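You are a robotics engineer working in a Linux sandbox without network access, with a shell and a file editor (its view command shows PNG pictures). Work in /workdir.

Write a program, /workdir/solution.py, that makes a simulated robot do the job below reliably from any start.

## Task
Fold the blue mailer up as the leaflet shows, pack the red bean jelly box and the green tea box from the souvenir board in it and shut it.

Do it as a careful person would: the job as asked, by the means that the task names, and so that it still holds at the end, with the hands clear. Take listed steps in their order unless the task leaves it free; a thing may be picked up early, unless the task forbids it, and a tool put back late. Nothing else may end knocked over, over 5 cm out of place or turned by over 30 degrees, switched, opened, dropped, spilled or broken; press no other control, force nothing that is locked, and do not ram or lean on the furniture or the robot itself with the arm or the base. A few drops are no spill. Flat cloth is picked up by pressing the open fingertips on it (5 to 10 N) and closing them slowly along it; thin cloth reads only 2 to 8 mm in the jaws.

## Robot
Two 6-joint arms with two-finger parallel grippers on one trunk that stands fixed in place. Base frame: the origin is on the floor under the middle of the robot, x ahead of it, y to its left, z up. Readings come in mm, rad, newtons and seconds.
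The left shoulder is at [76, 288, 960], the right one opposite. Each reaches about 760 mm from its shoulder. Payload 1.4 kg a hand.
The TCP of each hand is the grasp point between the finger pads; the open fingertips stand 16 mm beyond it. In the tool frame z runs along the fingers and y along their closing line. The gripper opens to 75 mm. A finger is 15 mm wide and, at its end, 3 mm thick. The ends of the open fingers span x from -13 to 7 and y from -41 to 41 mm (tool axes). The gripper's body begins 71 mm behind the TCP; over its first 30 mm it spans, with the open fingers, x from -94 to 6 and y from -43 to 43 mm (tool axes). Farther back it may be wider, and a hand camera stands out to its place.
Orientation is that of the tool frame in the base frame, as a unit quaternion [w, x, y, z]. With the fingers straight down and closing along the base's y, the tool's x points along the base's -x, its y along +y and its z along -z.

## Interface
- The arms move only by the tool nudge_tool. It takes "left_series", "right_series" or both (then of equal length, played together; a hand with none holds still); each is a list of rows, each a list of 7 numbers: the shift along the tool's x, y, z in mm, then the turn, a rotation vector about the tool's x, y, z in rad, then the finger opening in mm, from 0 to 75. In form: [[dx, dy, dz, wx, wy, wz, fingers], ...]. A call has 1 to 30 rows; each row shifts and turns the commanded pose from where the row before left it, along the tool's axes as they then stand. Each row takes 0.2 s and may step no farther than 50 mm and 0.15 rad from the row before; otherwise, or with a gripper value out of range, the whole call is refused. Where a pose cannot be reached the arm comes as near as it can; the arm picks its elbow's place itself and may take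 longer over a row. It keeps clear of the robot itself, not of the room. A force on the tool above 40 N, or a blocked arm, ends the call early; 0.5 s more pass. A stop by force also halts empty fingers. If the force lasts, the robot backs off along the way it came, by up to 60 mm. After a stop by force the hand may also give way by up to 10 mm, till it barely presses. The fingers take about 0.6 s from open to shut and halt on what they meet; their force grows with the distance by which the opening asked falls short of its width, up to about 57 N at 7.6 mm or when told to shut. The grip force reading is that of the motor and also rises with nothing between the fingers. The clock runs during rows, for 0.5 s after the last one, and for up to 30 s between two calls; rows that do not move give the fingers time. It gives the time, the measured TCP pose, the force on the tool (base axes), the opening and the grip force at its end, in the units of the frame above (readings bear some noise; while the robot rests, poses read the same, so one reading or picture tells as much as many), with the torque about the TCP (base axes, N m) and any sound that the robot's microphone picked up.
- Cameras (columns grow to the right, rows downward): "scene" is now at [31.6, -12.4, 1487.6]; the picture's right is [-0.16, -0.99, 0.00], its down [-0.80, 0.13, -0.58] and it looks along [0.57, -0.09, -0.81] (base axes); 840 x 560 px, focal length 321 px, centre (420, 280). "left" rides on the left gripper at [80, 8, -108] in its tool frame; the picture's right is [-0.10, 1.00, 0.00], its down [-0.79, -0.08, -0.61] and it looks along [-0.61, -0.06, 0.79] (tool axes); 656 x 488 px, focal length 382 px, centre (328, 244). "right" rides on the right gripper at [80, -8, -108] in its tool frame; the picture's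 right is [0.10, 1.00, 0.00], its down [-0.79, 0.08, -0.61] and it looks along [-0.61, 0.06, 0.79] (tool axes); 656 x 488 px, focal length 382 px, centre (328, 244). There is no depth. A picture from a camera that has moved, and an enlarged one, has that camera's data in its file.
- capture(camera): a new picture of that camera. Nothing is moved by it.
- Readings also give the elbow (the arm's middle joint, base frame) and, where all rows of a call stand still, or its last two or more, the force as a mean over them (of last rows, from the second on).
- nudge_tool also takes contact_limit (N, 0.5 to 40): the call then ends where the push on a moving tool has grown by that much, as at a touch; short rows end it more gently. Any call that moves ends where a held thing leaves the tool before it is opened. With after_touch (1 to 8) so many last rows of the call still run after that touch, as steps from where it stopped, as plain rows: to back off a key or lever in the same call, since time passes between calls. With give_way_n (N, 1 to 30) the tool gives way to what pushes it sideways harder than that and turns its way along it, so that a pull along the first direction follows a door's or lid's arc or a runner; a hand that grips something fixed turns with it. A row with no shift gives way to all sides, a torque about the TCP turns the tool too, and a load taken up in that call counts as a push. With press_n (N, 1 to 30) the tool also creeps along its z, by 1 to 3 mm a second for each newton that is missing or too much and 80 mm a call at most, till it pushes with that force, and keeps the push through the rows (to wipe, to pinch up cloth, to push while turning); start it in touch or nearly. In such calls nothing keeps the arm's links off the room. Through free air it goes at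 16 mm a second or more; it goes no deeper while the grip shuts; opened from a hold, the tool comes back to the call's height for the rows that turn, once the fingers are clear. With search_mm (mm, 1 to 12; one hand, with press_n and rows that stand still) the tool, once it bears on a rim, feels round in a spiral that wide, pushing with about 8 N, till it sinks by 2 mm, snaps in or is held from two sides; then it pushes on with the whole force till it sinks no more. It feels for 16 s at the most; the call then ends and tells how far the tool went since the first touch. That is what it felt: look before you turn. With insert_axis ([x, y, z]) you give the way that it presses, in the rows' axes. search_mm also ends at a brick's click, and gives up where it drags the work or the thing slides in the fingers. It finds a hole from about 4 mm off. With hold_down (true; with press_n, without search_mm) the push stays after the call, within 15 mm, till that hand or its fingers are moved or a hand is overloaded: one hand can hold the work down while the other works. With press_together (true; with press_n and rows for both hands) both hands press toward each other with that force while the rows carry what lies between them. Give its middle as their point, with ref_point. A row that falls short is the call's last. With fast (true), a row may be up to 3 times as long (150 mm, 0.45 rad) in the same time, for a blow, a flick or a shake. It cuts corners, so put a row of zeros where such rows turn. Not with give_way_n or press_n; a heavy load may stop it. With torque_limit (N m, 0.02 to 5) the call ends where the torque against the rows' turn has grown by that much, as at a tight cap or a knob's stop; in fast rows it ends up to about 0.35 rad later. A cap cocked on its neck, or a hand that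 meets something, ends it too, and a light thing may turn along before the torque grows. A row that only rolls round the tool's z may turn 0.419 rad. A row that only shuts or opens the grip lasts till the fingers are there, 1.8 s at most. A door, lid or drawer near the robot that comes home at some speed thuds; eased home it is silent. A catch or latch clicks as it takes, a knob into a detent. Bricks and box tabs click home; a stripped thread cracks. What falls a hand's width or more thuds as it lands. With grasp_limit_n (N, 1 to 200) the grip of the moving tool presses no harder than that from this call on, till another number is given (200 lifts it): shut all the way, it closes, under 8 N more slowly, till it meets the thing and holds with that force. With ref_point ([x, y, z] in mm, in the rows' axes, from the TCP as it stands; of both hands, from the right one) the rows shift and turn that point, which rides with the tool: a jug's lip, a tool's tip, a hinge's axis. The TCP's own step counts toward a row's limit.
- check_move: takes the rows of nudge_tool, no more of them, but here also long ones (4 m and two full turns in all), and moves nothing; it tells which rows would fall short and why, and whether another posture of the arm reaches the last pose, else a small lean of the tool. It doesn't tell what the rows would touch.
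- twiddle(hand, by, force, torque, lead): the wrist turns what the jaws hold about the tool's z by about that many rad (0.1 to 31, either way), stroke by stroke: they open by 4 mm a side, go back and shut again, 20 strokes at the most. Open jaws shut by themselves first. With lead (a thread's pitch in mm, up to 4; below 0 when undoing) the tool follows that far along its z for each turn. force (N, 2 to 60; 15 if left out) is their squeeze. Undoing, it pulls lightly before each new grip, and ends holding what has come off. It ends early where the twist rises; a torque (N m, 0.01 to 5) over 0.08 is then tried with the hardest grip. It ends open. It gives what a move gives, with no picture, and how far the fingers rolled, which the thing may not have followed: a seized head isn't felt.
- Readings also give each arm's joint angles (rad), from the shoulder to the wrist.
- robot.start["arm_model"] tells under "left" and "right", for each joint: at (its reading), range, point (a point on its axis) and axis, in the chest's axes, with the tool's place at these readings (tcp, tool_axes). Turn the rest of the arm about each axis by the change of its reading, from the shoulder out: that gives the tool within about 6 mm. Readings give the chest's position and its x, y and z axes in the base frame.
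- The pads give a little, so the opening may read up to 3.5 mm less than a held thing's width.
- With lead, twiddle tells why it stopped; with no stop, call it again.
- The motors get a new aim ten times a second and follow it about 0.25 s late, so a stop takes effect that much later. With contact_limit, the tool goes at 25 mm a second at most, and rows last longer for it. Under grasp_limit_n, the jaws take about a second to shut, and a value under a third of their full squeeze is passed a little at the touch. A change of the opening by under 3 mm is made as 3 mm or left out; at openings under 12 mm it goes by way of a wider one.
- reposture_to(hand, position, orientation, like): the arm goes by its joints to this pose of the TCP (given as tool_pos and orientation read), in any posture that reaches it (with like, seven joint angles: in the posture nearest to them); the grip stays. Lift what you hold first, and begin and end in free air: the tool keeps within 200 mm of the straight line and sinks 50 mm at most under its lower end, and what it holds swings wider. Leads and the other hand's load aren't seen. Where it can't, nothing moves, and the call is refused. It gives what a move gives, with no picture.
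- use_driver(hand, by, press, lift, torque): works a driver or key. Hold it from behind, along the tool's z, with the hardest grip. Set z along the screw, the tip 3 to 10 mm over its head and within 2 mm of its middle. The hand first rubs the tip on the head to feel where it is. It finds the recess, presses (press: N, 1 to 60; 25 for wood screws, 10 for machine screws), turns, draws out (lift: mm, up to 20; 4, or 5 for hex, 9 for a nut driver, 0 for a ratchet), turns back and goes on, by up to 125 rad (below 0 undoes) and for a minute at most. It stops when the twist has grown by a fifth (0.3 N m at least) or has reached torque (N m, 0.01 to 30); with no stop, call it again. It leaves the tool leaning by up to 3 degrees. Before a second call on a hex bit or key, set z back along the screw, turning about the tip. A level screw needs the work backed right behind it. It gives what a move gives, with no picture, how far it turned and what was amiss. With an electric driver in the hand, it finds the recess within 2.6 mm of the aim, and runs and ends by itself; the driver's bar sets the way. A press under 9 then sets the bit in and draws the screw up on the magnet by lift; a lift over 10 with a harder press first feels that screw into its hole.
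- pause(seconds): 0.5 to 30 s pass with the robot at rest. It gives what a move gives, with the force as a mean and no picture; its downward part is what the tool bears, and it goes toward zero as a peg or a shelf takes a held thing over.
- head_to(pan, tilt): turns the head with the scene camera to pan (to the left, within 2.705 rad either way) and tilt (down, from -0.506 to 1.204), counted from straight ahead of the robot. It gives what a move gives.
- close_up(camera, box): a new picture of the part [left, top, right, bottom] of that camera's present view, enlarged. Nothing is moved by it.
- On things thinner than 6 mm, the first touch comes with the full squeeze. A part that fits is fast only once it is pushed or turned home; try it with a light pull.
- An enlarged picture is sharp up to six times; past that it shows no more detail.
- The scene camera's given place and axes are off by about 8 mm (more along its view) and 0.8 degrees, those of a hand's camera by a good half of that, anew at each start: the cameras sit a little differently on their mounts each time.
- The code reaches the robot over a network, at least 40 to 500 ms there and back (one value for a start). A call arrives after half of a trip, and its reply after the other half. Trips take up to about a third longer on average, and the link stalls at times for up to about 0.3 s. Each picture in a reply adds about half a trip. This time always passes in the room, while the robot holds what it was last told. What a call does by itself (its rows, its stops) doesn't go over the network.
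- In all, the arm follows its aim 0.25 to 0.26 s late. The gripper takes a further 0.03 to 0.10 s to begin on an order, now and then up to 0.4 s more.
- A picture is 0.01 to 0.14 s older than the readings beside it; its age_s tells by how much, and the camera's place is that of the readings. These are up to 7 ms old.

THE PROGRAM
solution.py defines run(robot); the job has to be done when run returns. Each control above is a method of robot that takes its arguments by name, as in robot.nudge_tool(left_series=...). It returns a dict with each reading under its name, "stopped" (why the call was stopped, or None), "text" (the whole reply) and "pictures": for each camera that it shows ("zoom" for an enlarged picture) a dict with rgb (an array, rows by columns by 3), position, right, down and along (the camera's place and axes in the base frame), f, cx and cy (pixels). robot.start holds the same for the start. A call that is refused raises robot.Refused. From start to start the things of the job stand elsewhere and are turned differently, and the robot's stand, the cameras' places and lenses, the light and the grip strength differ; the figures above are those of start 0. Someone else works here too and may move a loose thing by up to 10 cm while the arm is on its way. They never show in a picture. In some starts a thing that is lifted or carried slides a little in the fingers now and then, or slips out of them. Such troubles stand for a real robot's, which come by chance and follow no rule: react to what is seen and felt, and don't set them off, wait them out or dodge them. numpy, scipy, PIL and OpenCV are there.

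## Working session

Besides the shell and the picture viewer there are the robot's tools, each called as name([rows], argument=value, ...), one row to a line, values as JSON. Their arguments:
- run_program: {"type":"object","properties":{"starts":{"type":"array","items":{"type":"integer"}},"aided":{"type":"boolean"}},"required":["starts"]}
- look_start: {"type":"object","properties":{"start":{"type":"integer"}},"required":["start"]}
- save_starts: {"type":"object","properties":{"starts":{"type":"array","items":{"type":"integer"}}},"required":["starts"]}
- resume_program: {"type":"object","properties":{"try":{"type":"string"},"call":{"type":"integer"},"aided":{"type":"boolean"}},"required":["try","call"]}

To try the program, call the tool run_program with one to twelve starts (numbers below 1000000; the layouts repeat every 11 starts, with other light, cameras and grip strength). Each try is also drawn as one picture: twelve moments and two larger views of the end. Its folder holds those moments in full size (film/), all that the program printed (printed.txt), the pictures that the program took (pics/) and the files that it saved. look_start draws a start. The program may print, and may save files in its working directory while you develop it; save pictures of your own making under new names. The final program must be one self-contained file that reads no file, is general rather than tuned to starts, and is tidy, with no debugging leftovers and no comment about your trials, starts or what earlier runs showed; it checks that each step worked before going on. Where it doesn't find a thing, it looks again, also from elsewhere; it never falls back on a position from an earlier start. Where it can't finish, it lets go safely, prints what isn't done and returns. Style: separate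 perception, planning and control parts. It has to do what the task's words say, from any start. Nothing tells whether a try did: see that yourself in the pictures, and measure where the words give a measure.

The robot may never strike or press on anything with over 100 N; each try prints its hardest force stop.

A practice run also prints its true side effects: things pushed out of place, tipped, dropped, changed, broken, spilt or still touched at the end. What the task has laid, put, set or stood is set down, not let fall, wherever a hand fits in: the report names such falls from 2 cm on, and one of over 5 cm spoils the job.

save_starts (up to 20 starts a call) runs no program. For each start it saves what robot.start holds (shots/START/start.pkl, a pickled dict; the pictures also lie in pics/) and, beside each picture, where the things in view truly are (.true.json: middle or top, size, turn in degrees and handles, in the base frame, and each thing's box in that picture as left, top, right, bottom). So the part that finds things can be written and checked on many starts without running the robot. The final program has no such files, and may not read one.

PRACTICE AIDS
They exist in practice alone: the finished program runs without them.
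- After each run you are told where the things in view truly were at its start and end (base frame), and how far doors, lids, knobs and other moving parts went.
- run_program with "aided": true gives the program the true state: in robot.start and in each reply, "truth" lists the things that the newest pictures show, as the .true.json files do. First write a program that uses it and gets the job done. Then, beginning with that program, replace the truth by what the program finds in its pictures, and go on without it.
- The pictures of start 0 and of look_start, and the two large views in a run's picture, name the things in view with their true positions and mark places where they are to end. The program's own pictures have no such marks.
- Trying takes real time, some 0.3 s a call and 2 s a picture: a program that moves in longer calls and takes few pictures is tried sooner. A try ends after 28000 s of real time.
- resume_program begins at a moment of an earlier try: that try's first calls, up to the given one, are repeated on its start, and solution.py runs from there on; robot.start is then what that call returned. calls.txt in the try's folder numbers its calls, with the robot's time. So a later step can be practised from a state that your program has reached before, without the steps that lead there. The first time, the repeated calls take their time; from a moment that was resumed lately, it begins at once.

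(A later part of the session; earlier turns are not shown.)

```bash
cd /workdir && sed -n 1,260p src/70_job.py
```

```text
# ---------------------------------------------------------------------------
# The job
# ---------------------------------------------------------------------------
def cheapest(routes, what):
    best = min(routes, key=lambda route: route.cost, default=Route(math.inf, None, []))
    if not math.isfinite(best.cost):
        raise Trouble("no way was found to " + what)
    return best


class Straddles:
    """The ways to set the jaws across a flap: places along its crease, leans in its plane, and either finger inside."""

    def __init__(self, name, places, leans):
        self.name = name
        self.along, self.lean, self.flip = np.array([(a, b, c) for a in places for b in leans for c in SIDES], float).T
        self.axes = np.array([turn(Z, lean) @ axes_from(-Y, y=Z * flip) for lean, flip in zip(self.lean, self.flip)])
        self.corner = TIP - np.outer(np.sign(self.axes[:, 1, 0].round(3)), X) * FINGER_EDGE
        self.cost = (self.lean / 15) ** 2

    def stop(self, mailer, radius, angle, tool, grip, push=NO_PUSH, inner=0.0, under=0.0):
        """The fingertips' leading corner, `inner` towards the inner finger, lies at a radius and angle from the crease.

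        The tool stands as if it held the flap at the angle `tool`.
        """
        return Stop(mailer.around(self.name, self.along, radius, angle, under),
                    mailer.crease(self.name).R @ turn(X, tool) @ self.axes, mailer.card(without=[self.name]),
                    grip, push, self.corner + np.outer(self.flip, Y) * inner)

    def astride(self, mailer, radius, angle, tool):
        """Two stops that bring the open jaws down over the edge of a flap, which may lie aslant between them."""
        slant = (LENGTH[self.name] - radius) * math.sin(math.radians(tool - angle))
        stop = self.stop(mailer, radius, angle, tool, round(abs(slant)) + 17, NO_PUSH, slant / 2)
        return [stop._replace(at=stop.at + Z * (LENGTH[self.name] - radius + 10)), stop]


def poke(mailer, name, along, angle, radius, under=5.0, force=0.0, shift=NO_PUSH):
    """The stop at which the shut fingertips push a panel, which stands at an angle, square to its face."""
    shape = mailer.bent({name: angle})
    push = shape.crease(name).R @ turn(X, angle) @ Z * force
    shape = shape.loaded(name, shape.around(name, along, radius, angle), push)
    return Stop(shape.around(name, along, radius, angle, under) + shift, ANY_AXES, shape.card(), 0, push, BALL)


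SET = 0.6                   # the share of a bend that a crease keeps when it is held for a while
OVERBEND = 148
UPRIGHT = 88
# How a side wall is rolled: angles of its three creases, the fingertip's radius, the tool's angle, opening and push.
ROLL = np.array([(50, 0, 0, 52, 65, 0, 0), (70, 8, 8, 52, 68, 20, 1), (90, 12, 10, 52, 72, 45, 2), (90, 40, 12, 53, 75, 62, 2),
                 (90, 68, 12, 54, 76, 72, 2), (90, 92, 14, 54, 78, 70, 3), (90, 95, 30, 55, 82, 61, 4), (90, 95, 48, 57, 86, 49, 5),
                 (90, 95, 62, 60, 90, 35, 5)])
PLACES = {"front": (-60, -30, 30, 60), "tuck": (-40, 0, 40), "inner": (-35, 0, 35), "wing": (0,), "fear": (0,), "bear": (0, 10, 18)}


Good = namedtuple("Good", "name frame size")         # the frame is under its middle, x along it


class Job:
    def __init__(self, body, mailer):
        self.body, self.mailer = body, mailer
        self.room = Room(mailer.frame.p[2])
        self.hands = Hands(body, self.room)

    def clear(self):
        for hand in HANDS:
            self.hands.park(hand, self.mailer)

    def let_go(self):
        for hand in HANDS:
            self.body.relax(hand)
            self.body.move({hand: [Aim(grip=min(75, self.body.opening(hand) + 16))]}, wait=1, grasp_limit_n=200)
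            self.hands.leave(hand, self.mailer)

    def held_routes(self, stops, cost, hands=HANDS):
        return [self.room.held_route(self.body.arms[hand], stops, cost) for hand in hands]

    def prise_routes(self, m, name, top=42):
        ways = Straddles(name, PLACES[name.rstrip("LR")], range(-36, 37, 12))
        grip = min(75, LENGTH[name] + 10)
        push = -Z * (20 if name.startswith("inner") else 27) - m.crease(name).R[:, 1] * 4
        stops = [ways.stop(m, -7, 0, 87.5, grip, -Z * 2, grip / 2 + 1.5, -CARD / 2)]
        stops += [ways.stop(m, -7, 0, 90 + roll, grip - 7, push, grip / 2 - 1, -CARD / 2) for roll in (-2.5, 7, 16, 28, top)]
        return self.held_routes(stops, 2 * ways.cost)

    def prise(self, name, top=42):
        """Raises a flat panel: one fingertip presses beside the crease, the other takes the edge, and the hand rolls."""
        m, body = self.mailer, self.body
        _, hand, aims, _ = cheapest(self.prise_routes(m, name, top), "raise the " + name)
        self.hands.reach(hand, aims[0], m, exactly=True)
        body.move({hand: [Aim(push=aims[1].push * Z), aims[1]]}, wait=1, grasp_limit_n=12)
        body.move({hand: [Aim(grip=0)]}, wait=2)
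        snug = max(body.opening(hand), LENGTH[name]) - 5.5
        self.mark("grip", hand, name)
        body.move({hand: [aim._replace(grip=grip) for aim, grip in zip(aims[2:], (0, 0, snug, snug))]}, step=22)
        self.mark("roll", hand, name)
        last = body.drives[hand].pose
        body.move({hand: [Aim(last, 75, NO_PUSH), Aim(last.shifted(Z * 5 - last.R[:, 2] * 10))]}, step=8, grasp_limit_n=200)
        self.mailer = m.bent({name: top * 0.45})
        self.hands.leave(hand, self.mailer)

    def crease_routes(self, m, name, top):
        ways = Straddles(name, PLACES[name.rstrip("LR")], range(-36, 37, 12))
        now, r = m.angles[name], LENGTH[name] - (11 if top > 160 else 16)
        routes = []
        for first, turned in sorted({(max(now, a), b) for a in (40, 52, 64) for b in (130, 118)}):
            stops = ways.astride(m, r, now, first)
            stops += [ways.stop(m, r, angle, angle, 0, -Z * 3) for angle in np.linspace(first, turned, 6)]
            last = 105 if top > 160 else turned
            stops += [ways.stop(m, r, turned + (top - turned) * a, turned + (last - turned) * b, 0, -Z * push, inner)
                      for a, b, push, inner in ((0.3, 0, 4, -1), (0.65, 0.3, 5, -3), (1, 1, 7, -4))]
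            stops += [ways.stop(m, r, top, last, 20, NO_PUSH, -10, under) for under in (10, 75)]
            routes += self.held_routes(stops, ways.cost + (first - now) ** 2 / 400 + (130 - turned) / 4)
        return routes

    def crease(self, name, top):
        """Takes a raised flap by its edge, folds it right over and presses it down to an angle."""
        m, body = self.mailer, self.body
        _, hand, aims, _ = cheapest(self.crease_routes(m, name, top), "fold the " + name)
        self.take(hand, aims)
        self.mark("pinch", hand, name)
        body.move({hand: aims[3:8]}, step=20)
        self.mark("turned", hand, name)
        body.move({hand: aims[8:11]}, step=15, wait=1, grasp_limit_n=8)
        self.overbend(hand, name, -Z, 1.5) if name == "front" else body.pause(8)
        self.mark("press", hand, name)
        body.move({hand: aims[11:]}, step=10, grasp_limit_n=200)
        self.mailer = m.bent({name: SET * (top - 6)})
        self.hands.leave(hand, self.mailer)

    def take(self, hand, aims):
        """Pinches a flap: over it, astride it, and with it in line with the fingers."""
        body = self.body
        self.hands.reach(hand, aims[0], self.mailer)
        body.settle(hand)
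        body.move({hand: [aims[1]]}, step=10)
        body.move({hand: [Aim(grip=aims[1].grip - 15 if aims[1].grip > 26 else 0)]}, wait=1)
        body.move({hand: [aims[2]]}, step=10, wait=1)

    def shift_routes(self, m, name, goal):
        ways = Straddles(name, PLACES[name.rstrip("LR")], range(-45, 46, 15))
        now, r = m.angles[name], LENGTH[name] - 22
        routes = []
        for first, last in sorted({(max(now, a), max(now, b)) for a in (42, 65) for b in (42, 65, 88)}):
            rest = max(now, rest_angle(max(first, last)))
            stops = ways.astride(m, r, now, first)
            stops += [ways.stop(m.moved(m.frame.towards(goal, share)), r, angle, angle, 0, -Z * 2)
                      for share, angle in np.linspace((0, first), (1, last), 7)]
            stops += ways.astride(m.moved(goal), r, rest, last)[::-1]
            routes += self.held_routes(stops, ways.cost / 2 + (first + last) / 30)
        return routes

    def shift(self, goal):
        """Slides the mailer by a raised flap to another place, or as much of the way as one hold allows."""
        m = self.mailer
        handles = [name for name in ("front", "innerL", "innerR", "wingL", "wingR", "tuck") if m.angles[name] > 14
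                   and m.crease(name).R[2, 2] > 0.99]
        for share in (1, 0.65, 0.35):
            end = m.frame.towards(goal, share)
            routes = [route._replace(cost=route.cost + np.linalg.norm(PANELS[name].hinge) / 40)
                      for name in handles for route in self.shift_routes(m, name, end)]
            if any(math.isfinite(route.cost) for route in routes):
                break
        _, hand, aims, _ = cheapest(routes, "move the mailer")
        self.take(hand, aims)
        self.mark("taken", hand)
        self.body.move({hand: aims[3:-2]}, step=20)
        self.mark("there", hand)
        self.body.move({hand: [aims[-2]._replace(grip=aims[-2].grip - 12), *aims[-2:]]}, step=10)
        self.mailer = m.moved(end)
        self.hands.leave(hand, self.mailer)
        return share == 1

    def lift_routes(self, m):
        ways = Straddles("tuck", PLACES["tuck"], range(-45, 46, 15))
        back, lid, tuck = (m.angles[name] for name in ("back", "lid", "tuck"))
        routes = []
        for first, top in ((a, b) for a in (45, 70) for b in (135, 125, 115)):
            stops = ways.astride(m, 36, tuck, max(tuck, first - back - lid))
            for angle, tool in np.linspace((back, max(back + lid + tuck, first)), (top, top - 10), 8):
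                shape = m.bent({"back": angle, "lid": lid if angle == back else 0})
                stops.append(ways.stop(shape, 36, tool - angle - shape.angles["lid"], tool - angle - shape.angles["lid"], 0,
                                       shape.panels["lid"].R[:, 1] * 6 * (angle > back)))
            stops += [ways.stop(m.bent({"back": angle}), 36, -10, -10, 0) for angle in (0.85 * top, 0.7 * top)]
            stops += ways.astride(m.bent({"back": SET * top, "lid": 0}), 36, 3, -5)[::-1]
            routes += [self.with_holder(m, route, stops, [(x, y, -y / 30) for x in (-60, 0, 60) for y in (-40, -20)], 15)
                       for route in self.held_routes(stops, ways.cost / 2 + np.abs(ways.along) / 20 + (first - 45) / 15 + (135 - top) / 5)]
        return routes

    def lift_lid(self):
        """Takes the lid by its raised tuck flap and draws it up, taut, so that the back wall rises with it."""
        m, body = self.mailer, self.body
        hand, aims = self.hold_for(self.lift_routes(m), "lift the lid")
        self.take(hand, aims)
        self.mark("taken", hand, "back")
        body.move({hand: aims[3:6]}, step=12)
        self.mark("half", hand, "back")
        body.move({hand: aims[6:-4]}, step=12)
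        self.mark("up", hand, "back")
        body.move({hand: [Aim(push=NO_PUSH)]})
        body.pause(8)
        self.mark("held", hand, "back")
        body.move({hand: aims[-4:]}, step=15)
        self.end(hand, {"back": 66, "tuck": 5})

    def back_routes(self, m):
        now, routes = m.angles["back"], []
        for x in (-55, 0, 55):
            places = [(now, 115, 30), (now, 115, 12)] + [(a, r, 5, 2.5) for a, r in zip(np.linspace(now + 5, 130, 4), (115, 115, 110, 90))]
            places += [(OVERBEND, 55, 5, 4), (120, 80, 8), (100, 100, 8), (88, 120, 16)]
            spots = [(side * far, -30, 1 + abs(side * far - x) / 40) for side in SIDES for far in (115, 148)]
            routes += self.poke_routes(m, [poke(m, "back", x, *place) for place in places], spots, 15)
        return routes

    def overbend(self, hand, name, way, under):
        """Presses a wall, whose ears by now bear on the side panels, just so far over and keeps it there for a while."""
        body, force, held = self.body, 8, 0
        while held < 5:
            body.move({hand: [Aim(push=way * force)]}, wait=5)
            _, y, z = self.mailer.crease(name).local(body.pose(hand)(body.drives[hand].at))
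            lack = OVERBEND - math.degrees(math.atan2(z, y) + under / math.hypot(y, z))
            self.mark("%.0f N %.0f" % (force, OVERBEND - lack), hand, name)
            held += lack < 2.5 or force == 19 or held > 0
            force = min(19, force + np.clip(lack - 1, -4, 2.5))

    def fold_back(self):
        """A fingertip pushes the back wall over from behind, so far that it springs back no more than to upright."""
        m, body = self.mailer, self.body
        hand, aims = self.begin(self.back_routes(m), "fold the back wall")
        body.follow(hand, aims[1:2], within=4)
        body.move({hand: aims[2:-3]}, step=15)
        self.overbend(hand, "back", unit(unit(aims[-4].push) - Z), 4)
        body.move({hand: aims[-3:]}, step=15)
        self.end(hand, {"back": SET * OVERBEND})

    def true_routes(self, m, name):
        now, routes = m.angles[name], []
        for x in (-70, 70):
            for r in (52, 100)[:1 + (name == "back")]:
                places = [(now, r, 25), (now, r, 10), ((now + 92) / 2, r, 5, 1), (92, r, 4, 330 / r), (88, r, 8), (85, r, 16)]
                routes += self.poke_routes(m, [poke(m, name, x, *place) for place in places], [(x, 0, 0) for x in (-50, 0, 50)], 15)
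        return routes

    def true_up(self, name):
        """Pushes a wall that has sagged until its ears stand on the floor."""
        m, body = self.mailer, self.body
        hand, aims = self.begin(self.true_routes(m, name), "set the %s wall upright" % name)
        body.follow(hand, aims[1:3], within=3)
        body.move({hand: aims[3:4]}, step=8)
        self.mark("push", hand, name)
        body.pause(8)
        self.mark("held", hand, name)
        body.move({hand: aims[4:]}, step=4)
        self.end(hand, {name: UPRIGHT})

    def with_holder(self, m, route, stops, spots, force=12):
        """Adds the other hand, pressing on one of the spots (x, y, cost), to a route."""
        if not math.isfinite(route.cost):
            return route
        solid, card = arm_solid(self.body.arms[route.hand], route.aims), swept(stops)
        holds = [self.room.press(self.body.arms[OTHER[route.hand]], m.frame([x, y, 73 if abs(x) == 90 else CARD + 4]), force, card, solid) for x, y, _ in spots]
```

```bash
cd /workdir && sed -n 261,470p src/70_job.py; cat dev/dbg.py dev/calx.py dev/ops.py dev/e33.py dev/tail.py
```

```text
        costs = [hold.cost + spot[2] for hold, spot in zip(holds, spots)]
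        return route._replace(cost=route.cost + min(costs), hold=holds[np.argmin(costs)].aims)

    def poke_routes(self, m, stops, spots, force=12):
        return [self.with_holder(m, self.room.route(arm, stops), stops, spots, force) for arm in self.body.arms.values()]

    def hold_for(self, routes, what):
        """Chooses the cheapest route and holds the mailer for it; returns the working hand and its aims."""
        _, hand, aims, hold = cheapest(routes, what)
        if len(hold) == 1:
            self.hands.reach(OTHER[hand], hold[0], self.mailer, exactly=True)
        else:
            self.take(OTHER[hand], hold)
            self.body.move({OTHER[hand]: hold[3:4]})
            self.mailer = self.mailer.bent({"front": UPRIGHT})
        self.parting = hold[4:]
        drift = self.body.miss(OTHER[hand]) * (X + Y)
        self.mailer = self.mailer.moved(self.mailer.frame.shifted(drift))
        self.mark("drift %s" % self.mailer.frame.p)
        return hand, [aim._replace(pose=aim.pose.shifted(drift)) for aim in aims]

    def begin(self, routes, what):
        hand, aims = self.hold_for(routes, what)
        self.hands.reach(hand, aims[0], self.mailer)
        self.body.settle(hand)
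        return hand, aims

    def end(self, hand, angles):
        self.mailer = mailer = self.mailer.bent(angles)
        self.hands.leave(hand, mailer)
        if self.parting:
            self.body.relax(OTHER[hand])
            self.body.move({OTHER[hand]: [Aim(grip=self.parting[0].grip), Aim(), *self.parting]}, step=10)
        self.hands.leave(OTHER[hand], mailer)

    def sweep_routes(self, m, name, to, rest):
        now, r = m.angles[name], LENGTH[name] - 10
        way, up = np.sign(to - now), np.sign(m.crease(name).R[2, 0])
        stops = [poke(m, name, -14 * up, now, radius, way * 14) for radius in (r + 25, r)]
        stops += [poke(m, name, up * np.interp(angle, (0, 90), (-13, -6)), angle, r, way * 5, way * strength(name) / r)
                  for angle in np.linspace(now + way * 8, to, 2 + int(abs(to - now) / 25))]
        stops += [poke(m, name, 0, angle, r, way * under) for angle, under in (((to + rest) / 2, 8), (rest, 18))]
        return self.poke_routes(m, stops, [(-PANELS[name].outward[0] * x, 0, x / 100) for x in (0, 30, 60)], 15)

    def sweep(self, name, to, rest):
        """A fingertip sweeps an ear or a wing round, past the angle at which it is to rest."""
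        m, body = self.mailer, self.body
        hand, aims = self.begin(self.sweep_routes(m, name, to, rest), "fold the flap " + name)
        for aim in aims[1:-2]:
            body.follow(hand, [aim], within=4)
            self.mark("s", hand, name)
        body.pause(8)
        body.move({hand: aims[-2:]}, step=10)
        self.end(hand, {name: rest})

    def raise_routes(self, m, side):
        outer, routes = "outer" + SUFFIX[side], []
        for y in (-35,):
            along = -y * side
            stops = [poke(m, outer, along, 16, radius, radius * math.tan(math.radians(16)) - 8) for radius in (150, 114)]
            stops += [poke(m, outer, along, angle, 120, 5, 1) for angle in (16, 35, 55, 75, 95)]
            stops += [poke(m, outer, along, angle, 120, under) for angle, under in ((75, 8), (52, 16))]
            routes += [self.with_front_held(m, self.room.route(arm, stops), stops, side, 22) for arm in self.body.arms.values()]
        return routes

    def raise_side(self, side):
        """One hand tips the mailer up by its front wall, so that a fingertip of the other gets under a side wall to raise it."""
        m, body = self.mailer, self.body
        hand, aims = self.hold_for(self.raise_routes(m, side), "raise a side wall")
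        self.hands.reach(hand, aims[0], self.mailer)
        body.settle(hand)
        down = body.drives[OTHER[hand]].pose
        body.move({OTHER[hand]: [Aim(push=NO_PUSH), Aim(down.shifted(m.frame.R @ [0, 4, 30]))]}, step=8)
        body.settle(OTHER[hand], 3)
        self.mark("lifted", hand, "outer" + SUFFIX[side], pic=True)
        body.follow(hand, aims[1:2])
        body.move({hand: aims[2:3], OTHER[hand]: [Aim(down), Aim(push=-Z * 8)]}, step=6)
        self.mark("under", hand, "outer" + SUFFIX[side])
        body.move({hand: aims[3:-2]}, step=12)
        self.mark("up", hand, "outer" + SUFFIX[side])
        body.pause(8)
        body.move({hand: aims[-2:]}, step=12)
        self.end(hand, {"outer" + SUFFIX[side]: 50})

    def side_routes(self, m, side):
        outer, top, inner = (part + SUFFIX[side] for part in ("outer", "top", "inner"))
        ways = Straddles(inner, (-25, -12, 0, 12, 25), range(-48, 49, 8))
        now = [m.angles[name] for name in (outer, top, inner)]

        def stop(wall, strip, flap, radius, tool, grip, force=0, under=2):
            shape = m.bent({outer: wall, top: strip, "front": UPRIGHT})
            push = (shape.crease(inner).R @ turn(X, flap) @ Z if flap < 30 else -Z) * force
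            return ways.stop(shape, radius, flap, tool - wall - strip, grip, push, grip / 2 + 1, under)

        totals = ROLL[:, :3].sum(1)
        tool, grip = (np.interp(sum(now), totals, ROLL[:, k]) for k in (4, 5))
        stops = [stop(*now, 52, tool, grip * (sum(now) < 90), under=under) for under in (30, 12)]
        stops += [stop(*row) for row in ROLL[totals > sum(now) + 15]]
        stops += [stop(90, 90, 90, radius, 90, 30, under=10) for radius in (56, -20)]
        routes = self.held_routes(stops, ways.cost / 4 + np.abs(ways.along) / 25)
        if m.angles["outer" + SUFFIX[-side]] > 80:
            return [self.with_holder(m, route, stops, [(-side * x, y, 0) for x in (30, 55, 90) for y in (-25, 0)]) for route in routes]
        return [self.with_front_held(m, route, stops) for route in routes]

    def with_front_held(self, m, route, stops, side=0, lift=0):
        """Adds the other hand, holding the front wall upright and down, to a route."""
        if not math.isfinite(route.cost):
            return route
        ways = Straddles("front", (-side * 25, -side * 45) if side else (-65, -45, -25, 25, 45, 65), range(-60, 61, 10))
        now = m.angles["front"]
        points = swept(stops).points
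        card = Card(points[m.frame.local(points)[:, 1] > -50], {})
        holds = ways.astride(m, 35, now, 85) + [ways.stop(m, 35, UPRIGHT, 85, 0),
                                                ways.stop(m, 35, UPRIGHT, UPRIGHT, 0, -Z * 12 * (not lift))._replace(card=card)]
        holds += ways.astride(m, 35, max(now, 55), 85)[::-1]
        hold = self.room.held_route(self.body.arms[OTHER[route.hand]], holds, ways.cost / 8 + np.abs(ways.along) / 20,
                                    arm_solid(self.body.arms[route.hand], route.aims))
        return route._replace(cost=route.cost + hold.cost, hold=hold.aims)

    def roll_side(self, side):
        """Rolls a raised side wall over the ears and squeezes its tabs home."""
        m, body = self.mailer, self.body
        hand, aims = self.begin(self.side_routes(m, side), "roll a side wall")
        for aim in aims[1:-2]:
            body.follow(hand, [aim], within=4)
            self.mark("r", hand, "inner" + SUFFIX[side])
        for push in (0, 8, 12):
            if push:
                body.move({hand: [Aim(grip=30), aims[-3]._replace(push=-Z * push)]}, wait=1)
            body.move({hand: [Aim(aims[-2].pose, 10, NO_PUSH), Aim(grip=0)]}, step=8, wait=2)
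            self.mark("sq", hand, "inner" + SUFFIX[side])
            if body.opening(hand) < 11:
                break
        body.move({hand: [aims[-2], Aim(), aims[-1]]}, step=15)
        self.end(hand, {part + SUFFIX[side]: 90 for part in ("outer", "top", "inner")} | {"front": UPRIGHT})

    def wing_routes(self, m, name, to=162):
        now, r = m.angles[name], LENGTH[name] - 10
        low = -12 * np.sign(m.crease(name).R[2, 0])
        stops = [poke(m, name, low, now, radius, 14) for radius in (r + 25, r)]
        stops += [poke(m, name, low, angle, r, 5, 1.8) for angle in np.linspace(now + 8, to, 2 + int((to - now) / 25))]
        stops += [poke(m, name, low, angle, r, under) for angle, under in ((0.8 * to, 8), (SET * to, 18))]
        return self.poke_routes(m, stops, [(-PANELS[name].outward[0] * 90, y, 0) for y in (-35, -15)], 12)

    def fold_wing(self, name):
        m, body = self.mailer, self.body
        hand, aims = self.begin(self.wing_routes(m, name), "fold the flap " + name)
        for aim in aims[1:-2]:
            body.follow(hand, [aim], within=4)
            self.mark("s", hand, name)
        body.pause(8)
        body.move({hand: aims[-2:]}, step=10)
        self.end(hand, {name: 96})

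    def pack_routes(self, m, good, x):
        holds = [(along, lean, flip, end) for along in (-12, 0, 12) for lean in range(-48, 49, 6) for flip in SIDES for end in SIDES]
        along, lean, _, _ = np.array(holds, float).T
        axes = np.array([turn(Y, lean) @ axes_from(-Z, x=X * flip) for _, lean, flip, _ in holds])
        corner = TIP - np.outer(np.sign(axes[:, 2, 0].round(3)), X) * FINGER_EDGE
        there = np.array([m.frame.R @ turn(Z, 90 * end) for *_, end in holds])
        width = good.size[1]

        def stop(foot, R, height, grip):
            return Stop(foot + along[:, None] * R[..., 0] + Z * (5 + height), R @ axes, m.card(), grip, NO_PUSH, corner)

        stops = [stop(good.frame.p, good.frame.R, height, grip) for height, grip in ((45, 75), (0, 75), (30, width))]
        stops += [stop(m.frame([x, 4, CARD]), there, height, width + wider) for height, wider in ((90, 0), (30, 0), (0, 0), (0, 9), (80, 9))]
        return [Room(self.room.table).held_route(arm, stops, (lean / 30) ** 2 + np.abs(along) / 10) for arm in self.body.arms.values()]

    def pack(self, good, x):
        """Takes a box gently by its sides and sets it down in the mailer."""
        m, body = self.mailer, self.body
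        _, hand, aims, _ = cheapest(self.pack_routes(m, good, x), "pack the " + good.name)
        self.hands.travel(hand, aims[0].pose, 75, m)
        body.settle(hand)
        body.follow(hand, aims[1:2], within=2)
        body.move({hand: [Aim(grip=0)]}, wait=6, grasp_limit_n=6)
        self.mark("gripped", hand)
        body.move({hand: [Aim(aims[2].pose), Aim(aims[2].pose.shifted(Z * 30))]}, step=12)
        self.hands.travel(hand, aims[3].pose, 0, m)
        body.settle(hand)
        body.follow(hand, [Aim(aims[4].pose)], within=2)
        self.mark("over", hand)
        body.move({hand: [Aim(aims[5].pose), Aim(push=-Z * 3)]}, step=6)
        self.mark("down", hand)
        body.move({hand: [aims[6], Aim(), Aim(), aims[7]]}, step=10, grasp_limit_n=200)
        self.mark("off", hand, pic=True)
        self.hands.leave(hand, m)

    def swing_routes(self, m, name, radius, force, to, rest):
        now, routes = m.angles[name], []
        for x in (-40, 0, 40):
            stops = [poke(m, name, x, now, radius, under) for under in (28, 12)]
            stops += [poke(m, name, x, angle, radius, 5, force) for angle in np.linspace(now + 5, to, 2 + int((to - now) / 22))]
            stops += [poke(m, name, x, rest, radius, under) for under in (8, 20)]
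            routes += self.poke_routes(m, stops, [(side * 90, y, -y / 30) for side in SIDES for y in (-30, 0, 25)], 10)
        return routes

    def swing(self, name, radius, force, to, rest, home=0):
        m, body = self.mailer, self.body
        hand, aims = self.begin(self.swing_routes(m, name, radius, force, to, rest), "fold the " + name)
        for aim in aims[1:-2]:
            body.follow(hand, [aim], within=4)
            self.mark("s", hand, name)
        if home:
            body.move({hand: [Aim(push=-Z * home)]}, wait=1)
            self.mark("home", hand, name, pic=True)
        body.pause(8)
        body.move({hand: aims[-2:]}, step=8)
        self.end(hand, {name: rest})
# ---- dev helpers
import pickle, sys, os
np.set_printoptions(precision=1, suppress=True, linewidth=200)
TRUTH={}; FRESH=[]; LOG=[]
_note=Body.note
def _n(self,r):
    if r.get('truth'):
        FRESH[:]=[t['name'].replace('blue mailer ','') for t in r['truth']]
        for n,t in zip(FRESH,r['truth']): TRUTH[n]=t
    if 'left_joint angles' in r:
        LOG.append(({h:(d.q.copy(),d.command.copy(),np.array(d.push)) for h,d in self.drives.items()},{k:v for k,v in r.items() if k not in('pictures','text')}))
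        pickle.dump(LOG,open('log.pkl','wb'))
    return _note(self,r)
Body.note=_n
SHORT={'front wall':'front','back wall':'back','lid':'lid','tuck flap':'tuck'}
for w,s in (('left','L'),('right','R')):
    SHORT.update({w+' front ear':'fear'+s,w+' back ear':'bear'+s,w+' outer wall':'outer'+s,w+' wall top':'top'+s,w+' inner wall':'inner'+s,w+' lid wing':'wing'+s})
def true_M():
    t=TRUTH['blue mailer']; return Frame(np.array(t['centre'])-[0,0,1.5],turn(Z,t['yaw']))
def angles(tag=''):
    t=TRUTH['blue mailer']
    print(tag,' '.join(f"{SHORT[n]}={TRUTH[n]['now']:.0f}" for n in sorted(FRESH) if n in SHORT and abs(TRUTH[n]['now'])>0.5),'| M',t['centre'],t['yaw'],t.get('tilt'))
def show(b,tag,M,*hs,at=(0,0,16)):
    for h in hs:
        P=b.pose(h); D=b.drives[h].pose
        print(f"{tag} {h[0]} tip={M.local(P(at))} err={M.local(P(at))-M.local(D(at))} r={np.degrees(to_rotvec(P.R@D.R.T))@M.R} F={np.array(b.reply[h+'_force'])@M.R} g={b.opening(h)}")
def cap(b,cam): return b.note(b.robot.capture(camera=cam))['pictures'][cam]
def snap(b,P,half=150,cam='scene'):
    if cam!='scene' or not hasattr(b,'sc'): b.sc=cap(b,cam)
    c=b.sc; D=np.asarray(P)-np.array(c['position']); z=D@np.array(c['along']); u=c['cx']+c['f']*(D@np.array(c['right']))/z; v=c['cy']+c['f']*(D@np.array(c['down']))/z
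    h=c['f']*half/z; H,Wd=c['rgb'].shape[:2]
    return b.note(b.robot.close_up(camera=cam,box=[int(x) for x in (max(0,u-h*Wd/H),max(0,v-h),min(Wd,u+h*Wd/H),min(H,v+h))]))['pictures']['zoom']
def which_start(): return int(os.getcwd().rsplit('start',1)[1].split('_')[0])
import types
class Counted:
    def __init__(s,robot,n=0): s._r=robot; s.n=n; s.start=robot.start; s.Refused=robot.Refused
    def __getattr__(s,k):
        f=getattr(s._r,k)
        def g(**kw):
            s.n+=1; r=f(**kw); snd=[f"{a}:{v}" for a,v in r.items() if 'sound' in a or 'heard' in a]
            if snd: print('  SOUND',s.n,snd)
            return r
        return g
def _mod():
    m=types.ModuleType(__name__); m.__dict__.update(globals()); sys.modules['<run_path>']=m
def truth_mailer():
    M=true_M(); t=TRUTH['blue mailer']
    A=[(SHORT[n],TRUTH[n]) for n in FRESH if n in SHORT and PANELS[SHORT[n]].parent=='floor']
    if len(A)>1:
        a=np.array([PANELS[n].hinge for n,_ in A]+[(0,0)]); w=np.array([p['pivot'][:2] for _,p in A]+[t['centre'][:2]])
        za=(a-a.mean(0))@[1,1j]; zw=(w-w.mean(0))@[1,1j]; R=turn(Z,np.degrees(np.angle((zw*za.conj()).sum())))
        M=Frame([*(w.mean(0)-R[:2,:2]@a.mean(0)),M.p[2]],R)
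    return Mailer(M,{SHORT[n]:TRUTH[n]['now'] for n in TRUTH if n in SHORT})
LAST={}
def state(tag,extra='',full=False):
    t=TRUTH['blue mailer']; now={SHORT[n]:TRUTH[n]['now'] for n in FRESH if n in SHORT}
    now.update(x=t['centre'][0],y=t['centre'][1],yaw=t['yaw'],tilt=t.get('tilt',0))
    ch={k:v for k,v in now.items() if abs(v-(0 if full else LAST.get(k,0)))>1.4}; LAST.update(ch)
    print(tag,extra,' '.join(f"{k}={v:.0f}" for k,v in sorted(ch.items())))
def _mark(self,tag,hand=None,name=None,pic=False):
    b=self.body; seen=set()
    for c in ([hand] if hand else [])+['scene']:
        if c=='scene' and any(SHORT.get(n)==name for n in seen) and not pic: break
        snap(b,self.mailer.frame([0,0,60]),190) if c=='scene' and pic else cap(b,c); seen|=set(FRESH)
    FRESH[:]=seen
    state(tag,f"[{self.mailer.frame.local(b.pose(hand)(TIP))} g{b.opening(hand):.0f}/{b.reply[hand+'_grasp_force']:.0f}]" if hand else '')
Job.mark=_mark
def _look(self):
    self.clear(); cap(self.body,'scene'); z=self.mailer.frame.p[2]; m=truth_mailer(); m.frame.p[2]=z; self.mailer=m.moved(m.frame); state('LOOK',full=True)
Job.look=_look
def checkpoint(job,tag):
    _mod(); r=job.body.robot; job.body.robot=None; job.body.reply={k:v for k,v in job.body.reply.items() if k!='pictures'}
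    pickle.dump((job,r.n,TRUTH),open(f'ck_{tag}.pkl','wb')); job.body.robot=r; print('CK',tag,r.n)
def resume(robot,run,tag):
    import glob
    _mod(); job,n,T=pickle.load(open(glob.glob(f'/workdir/runs/{run}*/ck_{tag}.pkl')[0],'rb')); TRUTH.update(T); job.body.robot=Counted(robot,n); return job
def at(job,x,y,yaw): return Frame([x,y,job.room.table],turn(Z,yaw))
def begin(robot):
    b=Body(Counted(robot)); b.note(robot.start); M=true_M(); job=Job(b,Mailer(M)); f=f'/workdir/dev/cal_{which_start()}.pkl'
    job.room.things=truth_things()
    if os.path.exists(f):
        for h,e in pickle.load(open(f,'rb')).items(): b.arms[h].set_errors(e)
    b.note(b.robot.head_to(pan=math.atan2(M.p[1],M.p[0]),tilt=1.05))
    b.move({h:[Aim(b.drives[h].pose.shifted(Z*10))] for h in HANDS}); job.look()
    if not os.path.exists(f):
        survey(Eyes(b),job.hands,job.mailer,np.array([.5,.5,.5,.3])); pickle.dump({h:a.errors for h,a in b.arms.items()},open(os.path.basename(f),'wb')); checkpoint(job,'cal')
    return job
def truth_things():
    G=[TRUTH[n] for n in ('red bean jelly box','green tea box')]; c=np.mean([g['centre'] for g in G],0)-Z*10
    board=Frame(c,turn(Z,G[0]['yaw']))([(x,y,0) for x in np.linspace(-70,70,11) for y in np.linspace(-102,102,15)])
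    return np.vstack([balls(np.array(g['centre'])+np.outer([-25,0,25],turn(Z,g['yaw'])@X),20) for g in G]+[balls(board,-2)])
def resume_end(robot,run,ck,tag,n):
    import glob
    job=resume(robot,ck,tag); job.body.robot.n=n; D,r=pickle.load(open(glob.glob(f'/workdir/runs/{run}*/log.pkl')[0],'rb'))[-1]; job.body.reply=r
    for h,d in job.body.drives.items(): d.anchor(r); d.q,d.command=D[h][:2]
    return job
def true_good(n):
    t=TRUTH[{'j':'red bean jelly box','t':'green tea box'}[n]]; return Good(t['name'],Frame(np.array(t['centre'])-Z*t['size'][2]/2,turn(Z,t['yaw'])),t['size'])
def up(job,n):
    for _ in range(5):
        if job.mailer.angles[n]<14: do(job,'prise',n)
def go(job,*p):
    for _ in range(3):
        done=job.shift(at(job,*p)); job.look()
        if done: break
def do(job,f,*a):
    try: getattr(job,f)(*a)
    except Trouble as e: print('TROUBLE',f,a,str(e)[:110]); job.let_go()
    job.look()
def quiet(job,f,*a):
    Job.mark=lambda *a,**k:None
    f(job,*a); Job.mark=_mark
def run(robot):
    job=resume(robot,'069','a')
    quiet(job,do,'crease','tuck',178); checkpoint(job,'t')
    do(job,'lift_lid')
    assert job.mailer.angles['back']>30
    quiet(job,do,'crease','front',140)
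    quiet(job,do,'fold_back'); checkpoint(job,'b')
    assert job.mailer.angles['back']>75
    quiet(job,go,375,235,-90)
    for n in ('bearL','bearR','fearL','fearR'): quiet(job,do,'sweep',n,143,86)
    checkpoint(job,'d')
    quiet(job,do,'raise_side',-1)
    assert job.mailer.angles['outerL']>30
    quiet(job,do,'true_up','back'); checkpoint(job,'e')
    assert job.mailer.angles['back']>84
    do(job,'roll_side',-1); checkpoint(job,'g')
    assert job.mailer.angles['outerL']>80
    quiet(job,do,'raise_side',1); do(job,'roll_side',1); checkpoint(job,'h')
    assert job.mailer.angles['outerR']>80
    rest(job)
def rest(job):
    quiet(job,go,380,200,-35)
    for n,x in (('j',-27),('t',27)): do(job,'pack',true_good(n),x); print(job.mailer.frame.local(true_good(n).frame.p))
    checkpoint(job,'p')
    do(job,'fold_wing','wingL'); quiet(job,do,'fold_wing','wingR'); checkpoint(job,'w')
    do(job,'swing','tuck',46,.6,108,102); checkpoint(job,'u')
    assert job.mailer.angles['tuck']>90
    do(job,'swing','lid',90,2,90,90,12)

_run=run
def run(robot):
    import traceback
    try: _run(robot)
    except Exception as e:
        print('EXC',repr(e)[:300],[(f.name,f.lineno) for f in traceback.extract_tb(e.__traceback__)][1:])
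```

```bash
cd /workdir && cut -c1-170 runs/072_start10/printed.txt | sed -n 1,200p | grep -v "^drift" | sed -n 1,75p; cat dev/off.py dev/mock.py; ls -la --time-style=full-iso runs/072_start10 | head -20; ls runs/072_start10/pics | wc -l
```

```text
LOOK  tuck=25 x=385 y=171 yaw=-22
CK t 68
taken [[  9.4 247.7  41.1] g2/37] tuck=69 y=173
half [[ 10.4 170.3 183.7] g2/37] back=45 lid=10 tuck=34 x=387 y=175
up [[  8.1 -54.6 185.2] g2/37] back=119 lid=6 tuck=-8 x=385 y=173
held [[  8.3 -54.7 185. ] g2/37] 
LOOK  back=66 tuck=4 x=385 y=173 yaw=-21
LOOK  back=62 front=77 tuck=4 x=397 y=206 yaw=-17
LOOK  back=88 bearL=-13 bearR=-13 front=77 tuck=4 x=396 y=205 yaw=-17
CK b 145
LOOK  back=80 bearL=-13 front=76 tuck=4 x=379 y=231 yaw=-90
LOOK  back=77 bearL=86 front=76 tuck=4 x=380 y=232 yaw=-90
LOOK  back=74 bearL=86 bearR=90 front=76 tuck=4 x=380 y=232 yaw=-90
LOOK  back=74 bearL=86 bearR=90 fearL=91 front=75 tuck=4 x=378 y=231 yaw=-90
LOOK  back=74 bearL=86 bearR=90 fearL=91 fearR=89 front=74 tuck=4 x=379 y=231 yaw=-90
CK d 281
LOOK  back=75 bearL=86 bearR=90 fearL=91 fearR=89 front=80 outerL=50 tuck=4 x=382 y=230 yaw=-89
LOOK  back=89 bearL=86 fearL=91 fearR=89 front=80 lid=2 outerL=50 tuck=4 x=383 y=230 yaw=-89
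CK e 335
r [[-185.     4.    93.6] g0/38] 
r [[-134.     5.   121.4] g20/0] innerL=2 outerL=76 topL=2
r [[-98.8   5.5 120. ] g45/0] bearL=90 innerL=9 outerL=90 topL=11
r [[-81.9   7.1 102.8] g62/0] innerL=14 topL=35
r [[-68.9   6.5  74.5] g72/0] topL=66
r [[-73.7   6.4  48.2] g69/0] outerL=87 topL=94
r [[-72.7   4.2  31.7] g61/1] fearL=89 innerL=30 outerL=88 topL=98
r [[-75.3   1.1  20.1] g49/0] innerL=46
r [[-79.2   2.5  13.1] g35/0] innerL=59
  SOUND 373 ['heard:click, click']
sq [[-91.3   7.1  15. ] g8/56] innerL=99 topL=81
LOOK  back=88 bearR=90 fearL=90 fearR=88 front=88 innerL=98 outerL=90 topL=81 tuck=4 x=381 y=228 yaw=-89
CK g 383
LOOK  back=88 bearR=90 fearL=90 fearR=89 front=88 innerL=98 outerL=90 topL=81 tuck=4 x=378 y=227 yaw=-89
r [[183.1  -6.2  92.1] g2/0] 
r [[133.8  -6.4 117.9] g20/0] innerR=2 outerR=76 topR=2
r [[ 98.8  -7.6 116.6] g45/0] innerR=10 outerR=90 topR=12
r [[81.  -7.3 98.8] g62/0] innerR=14 topR=38
r [[70.5 -7.  71.2] g72/0] topR=68
r [[70.9 -8.2 44.1] g69/0] topR=98
r [[71.1 -6.2 33.1] g61/0] innerR=25
r [[75.7 -6.1 18.3] g49/0] innerR=45
r [[79.7 -8.2  9.1] g35/1] innerL=96 innerR=59 outerR=89
sq [[92.1 -6.8 13.7] g8/55] innerR=108 topL=84 topR=72 y=225
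LOOK  back=88 fearL=90 fearR=90 front=88 innerL=95 innerR=99 outerL=90 topL=84 topR=80 tuck=4 x=378 y=225 yaw=-89
CK h 454
  SOUND 461 ['heard:click, click']
LOOK  back=89 fearL=90 front=89 innerL=95 innerR=98 outerL=90 topL=84 topR=82 tuck=4 x=377 y=200 yaw=-35
gripped [[ 349.9 -145.2   10.6] g48/0] 
over [[-26.6   8.7  43. ] g32/7] 
down [[-25.4   5.3   6.8] g33/7] 
off [[-26.2  11.6  92.5] g43/0] 
LOOK  back=89 fearL=90 front=89 innerL=95 innerR=98 outerL=90 topL=84 topR=82 tuck=4 x=377 y=200 yaw=-35
[-26.2   1.1   2.5]
gripped [[277.4 -85.8  17.1] g47/0] 
over [[26.9 -1.9 40.9] g43/6] 
down [[25.7 -1.2 15.9] g43/7] 
off [[28.9  0.8 92.7] g53/0] 
LOOK  back=89 fearL=90 front=89 innerL=95 innerR=98 outerL=90 topL=84 topR=82 tuck=4 x=377 y=200 yaw=-35
[27.   1.2  3. ]
CK p 520
s [[-125.7   73.   119.4] g0/38] 
s [[-124.7   50.7  120.1] g0/38] back=91 lid=4 wingL=6
s [[-121.5   31.8  115.7] g0/38] x=369 y=195 yaw=-28
s [[-112.9   18.2  115.4] g0/38] wingL=4 x=363 y=190 yaw=-23
s [[-98.8  11.5 113.6] g0/38] lid=8 tilt=2 wingL=2 x=360 y=187 yaw=-21
s [[-76.5  13.1 119.3] g0/38] x=357 y=183 yaw=-18
s [[-58.4  16.5 123.4] g0/38] lid=16 tilt=5 tuck=11
s [[-47.4  30.1 118. ] g0/38] lid=12 tilt=2 tuck=16
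s [[-28.7  43.6 126.9] g0/38] lid=14 outerR=90 tilt=4 tuck=35 x=370 y=180
LOOK  back=91 fearL=90 front=90 innerL=95 innerR=98 lid=5 outerL=90 topL=84 topR=82 tuck=11 wingL=2 x=367 y=178 yaw=-16
TROUBLE fold_wing ('wingR',) no way was found to fold the flap wingR
LOOK  back=91 fearL=90 front=90 innerL=95 innerR=98 lid=5 outerL=90 topL=84 topR=82 tuck=11 wingL=2 x=367 y=178 yaw=-16
CK w 574
s [[-39.8  44.5 220.7] g0/43] 
s [[-39.2  18.5 213.4] g0/43] lid=11 tuck=14
import glob,time,pickle
for f in sorted(glob.glob('/workdir/src/[1-9]*.py')): exec(compile(open(f).read(),f,'exec'))
np.set_printoptions(precision=1, suppress=True, linewidth=200)
ARMS={h:Arm(h) for h in HANDS}
def desc(r,m):
    if not np.isfinite(r.cost): return f"{r.hand[0]} inf@{len(r.aims)}"
    def one(a):
        z=-a.pose.R[:,2]@m.frame.R; x=a.pose.R[:,0]@m.frame.R
        return f"{math.degrees(math.acos(min(1,z[2]))):.0f}@{math.degrees(math.atan2(z[1],z[0])):.0f}/{math.degrees(math.atan2(x[1],x[0])):.0f}"
    o=[one(a) for a in r.aims]
    return f"{r.hand[0]} {r.cost:.1f} "+' '.join(x if i==0 or x!=o[i-1] else '.' for i,x in enumerate(o))
import types
def mk(x,y,yaw,z=742,**a): return Mailer(Frame([x,y,z],turn(Z,yaw)),a)
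JOB=Job(types.SimpleNamespace(arms=ARMS),mk(400,200,-90))
LAY=[(442,122,-74),(415,178,-67),(422,282,-55),(460,40,-128),(455,-51,-117),(441,222,-67),(471,228,52),(492,359,-77),(451,256,-89),(380,290,-90),(426,267,-61)]
def best(rs):
    r=min(rs,key=lambda r:r.cost,default=Route(math.inf,'x',[])); return f"{r.hand[0]}{r.cost:<3.0f}" if np.isfinite(r.cost) else ' .  '
def scan(label,f,XY,yaws=range(-180,180,15),**a):
    for x,y in XY: print(f'{label:7s}{x},{y:<4d}',''.join(best(f(mk(x,y,yaw,**a))) for yaw in yaws),flush=True)
def head(yaws=range(-180,180,15)): print(' '*15,''.join(f'{y:<4d}' for y in yaws))
def why(f,hand):
    calls=[]; o=Room.held_route
    def spy(s,arm,stops,cost,solid=NOTHING):
        if arm.hand==hand: calls.append((stops,solid,WAYS[-1]))
        return o(s,arm,stops,cost,solid)
    Room.held_route=spy; f(); Room.held_route=o; arm=ARMS[hand]; far=Card(np.array([[5000.,0,0]]),{}); low=Room(-1000); bare=Room(JOB.room.table)
    for stops,solid,w in calls:
        T=[]
        for s in stops:
            p=s.point-(s.axes@s.at[...,None])[...,0]; q,mg,_=arm.postures(p,s.axes)
            a=np.minimum(low.strain(arm,p,s.axes,s.grip,far,NOTHING)[1],99); b=np.minimum(bare.strain(arm,p,s.axes,s.grip,far,NOTHING)[1],99); c=np.minimum(low.strain(arm,p,s.axes,s.grip,s.card,NOTHING)[1],99)
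            T.append([np.where(mg>.06,0,np.argmin(np.minimum(q-arm.LOW,arm.HIGH-q),1)+1),a+100*np.maximum(0,-mg),b-a,c-a])
        T=np.array(T); k=np.argmin(T[:,1:].sum((0,1)))
        print(f'  along {w.along[k]} lean {w.lean[k]} flip {w.flip[k]}:',' '.join(f'{i}:'+(f'J{t[0]:.0f}' if t[0] else ''.join(f'{n}{v:.0f}' for n,v in zip('atc',t[1:]) if v>.9)) for i,t in enumerate(T[:,:,k]) if t.sum()>.9))
WAYS=[]; _si=Straddles.__init__
def _s(s,*a): _si(s,*a); WAYS[:]=[s]
Straddles.__init__=_s
W=dict(wingL=96,wingR=96,tuck=95); E=dict(fearL=96,fearR=96,bearL=96,bearR=96)

def whyp(stop,hand,n=5):
    arm=ARMS[hand]; far=Card(np.array([[5000.,0,0]]),{}); low=Room(-1000); bare=Room(JOB.room.table); s=stop
    p=s.point-(s.axes@s.at[...,None])[...,0]; q,mg,_=arm.postures(p,s.axes)
    a=low.strain(arm,p,s.axes,s.grip,far,NOTHING,0,99)[1]; b=bare.strain(arm,p,s.axes,s.grip,far,NOTHING,0,99)[1]-a; c=low.strain(arm,p,s.axes,s.grip,s.card,NOTHING,0,99)[1]-a
    tot=np.nan_to_num(a+b+c,nan=1e9)
    for k in np.argsort(tot)[:n]:
        z=-s.axes[k][:,2]; print(f'  tilt {math.degrees(math.acos(min(1,z[2]))):.0f} az {math.degrees(math.atan2(z[1],z[0])):.0f} xz {s.axes[k][2,0]:.2f} arm {a[k]:.1f} table {b[k]:.1f} card {c[k]:.1f}')
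# kinematic dry run: python dev/mock.py dev/eN.py start...
import sys,os,time,glob,json,pickle,traceback
ARGS=sys.argv[1:]
for f in sorted(glob.glob('/workdir/src/[1-9]*.py'))+['/workdir/dev/dbg.py','/workdir/dev/calx.py','/workdir/dev/ops.py',os.path.abspath(ARGS[0])]: exec(compile(open(f).read(),f,'exec'))
os.chdir('/workdir/tmp'); Body.note=_note
class Mock:
    class Refused(Exception): pass
    def __init__(s,n):
        s.start={k:v for k,v in pickle.load(open(f'/workdir/shots/{n}/start.pkl','rb')).items() if k!='pictures'}; s.r=dict(s.start); s.arms={h:Arm(h) for h in HANDS}; s.t=0; s.n=0
        for t in json.load(open(f'/workdir/shots/{n}/pics/000_scene.true.json'))['things']: TRUTH[t['name'].replace('blue mailer ','')]=t
    def nudge_tool(s,**k):
        s.n+=1; s.t+=0.7+0.2*max(len(k.get(h+'_series',[])) for h in HANDS); s.r=dict(s.r,stopped=None)
        for h,a in s.arms.items():
            P=a.read_pose(a.joints(s.r))
            for r in k.get(h+'_series',[]):
                assert np.linalg.norm(r[:3])<=50 and np.linalg.norm(r[3:6])<=.15 and 0<=r[6]<=75,r
                P=P@Frame(r[:3],from_rotvec(r[3:6])); q,m,_=a.postures(P.p[None],P.R[None]); q=q[0]; z=a.side
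                if m[0]<-0.02: print('  MOCK command beyond limit',h,s.n,m,q)
                s.r[h+'_joint angles']=[-z*q[0],q[1],0,q[2],q[3],z*q[4]+math.pi/2,-z*q[5]]; s.r[h+'_grip_width']=max(r[6],2)
        return s.r
    def head_to(s,**k): return s.r
    def pause(s,seconds): s.t+=seconds; return s.r
def begin(robot):
    job=Job(Body(robot),Mailer(true_M())); job.room.things=truth_things(); job.clear(); return job
_resume=resume
def resume(robot,run,tag):
    job=_resume(robot,run,tag); job.body.robot=robot; robot.r=dict(job.body.reply)
    for d in job.body.drives.values(): d.anchor(robot.r)
    return job
_mark=Job.mark=lambda s,*a,**k:None; Job.look=lambda s:s.clear(); checkpoint=lambda *a:None; snap=cap=lambda *a,**k:None
Body.miss=lambda s,h:np.zeros(3)
_ch=cheapest
def cheapest(routes,what):
    r=_ch(routes,what); print(f'[{what}: {r.hand[0]}{r.cost:.0f}]',end=' '); return r
for n in ARGS[1:]:
    r=Mock(int(n)); t=time.time(); print('start',n,end=' ')
    try: run(r); print('ok',end=' ')
    except Exception as e: print('EXC',repr(e)[:200],[(f.name,f.lineno) for f in traceback.extract_tb(e.__traceback__)][1:])
    print(f'{r.n} calls {r.t:.0f}s cpu {time.time()-t:.0f}')
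total 8252
drwxr-xr-x  4 agent agent    4096 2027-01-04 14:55:06.110994255 +0000 .
drwxr-xr-x 75 agent agent    4096 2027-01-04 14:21:35.738909461 +0000 ..
-rw-r--r--  1 agent agent   13716 1970-01-01 00:00:00.000000000 +0000 calls.txt
-rw-r--r--  1 agent agent   20960 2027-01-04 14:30:03.814930891 +0000 ck_b.pkl
-rw-r--r--  1 agent agent   20968 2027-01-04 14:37:21.606949356 +0000 ck_d.pkl
-rw-r--r--  1 agent agent   20966 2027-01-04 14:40:46.426492012 +0000 ck_e.pkl
-rw-r--r--  1 agent agent   20966 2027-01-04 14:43:28.842895522 +0000 ck_g.pkl
-rw-r--r--  1 agent agent   20961 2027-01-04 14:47:26.231166985 +0000 ck_h.pkl
-rw-r--r--  1 agent agent 1432633 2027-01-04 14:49:55.048811717 +0000 ck_p.pkl
-rw-r--r--  1 agent agent   20843 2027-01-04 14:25:08.778918447 +0000 ck_t.pkl
-rw-r--r--  1 agent agent 1432607 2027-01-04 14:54:30.188136192 +0000 ck_u.pkl
-rw-r--r--  1 agent agent 1432639 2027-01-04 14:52:36.538555304 +0000 ck_w.pkl
drwxr-xr-x  2 agent agent    4096 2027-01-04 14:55:06.050994253 +0000 film
-rw-r--r--  1 agent agent 1591390 1970-01-01 00:00:00.000000000 +0000 film.png
-rw-r--r--  1 agent agent 2280519 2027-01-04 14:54:29.242992700 +0000 log.pkl
drwxr-xr-x  2 agent agent    4096 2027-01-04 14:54:30.166504777 +0000 pics
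-rw-r--r--  1 agent agent    4452 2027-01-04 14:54:30.188136192 +0000 printed.txt
-rw-r--r--  1 agent agent   84689 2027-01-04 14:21:35.752534397 +0000 solution.py
154
```

```bash
cd /workdir && cat > solution.py <<'EOF'
import time
def run(robot):
    print('T0', round(time.time() % 10000, 1))
    def t(tag, f, **k):
        a = time.time(); r = f(**k); print(tag, round(time.time() - a, 2), r.get('time_s'), list(r.get('pictures', {})), end=' | ')
    t('pause8', robot.pause, seconds=8)
    t('n1', robot.nudge_tool, left_series=[[0, 0, -1, 0, 0, 0, 75]])
    t('n20', robot.nudge_tool, left_series=[[0, 0, -1, 0, 0, 0, 75]] * 20)
    t('cap', robot.capture, camera='scene')
    t('capl', robot.capture, camera='left')
    t('zoom', robot.close_up, camera='scene', box=[200, 150, 500, 350])
    t('pause30', robot.pause, seconds=30)
    print('T1', round(time.time() % 10000, 1))
EOF
```

```text
(no output)
```

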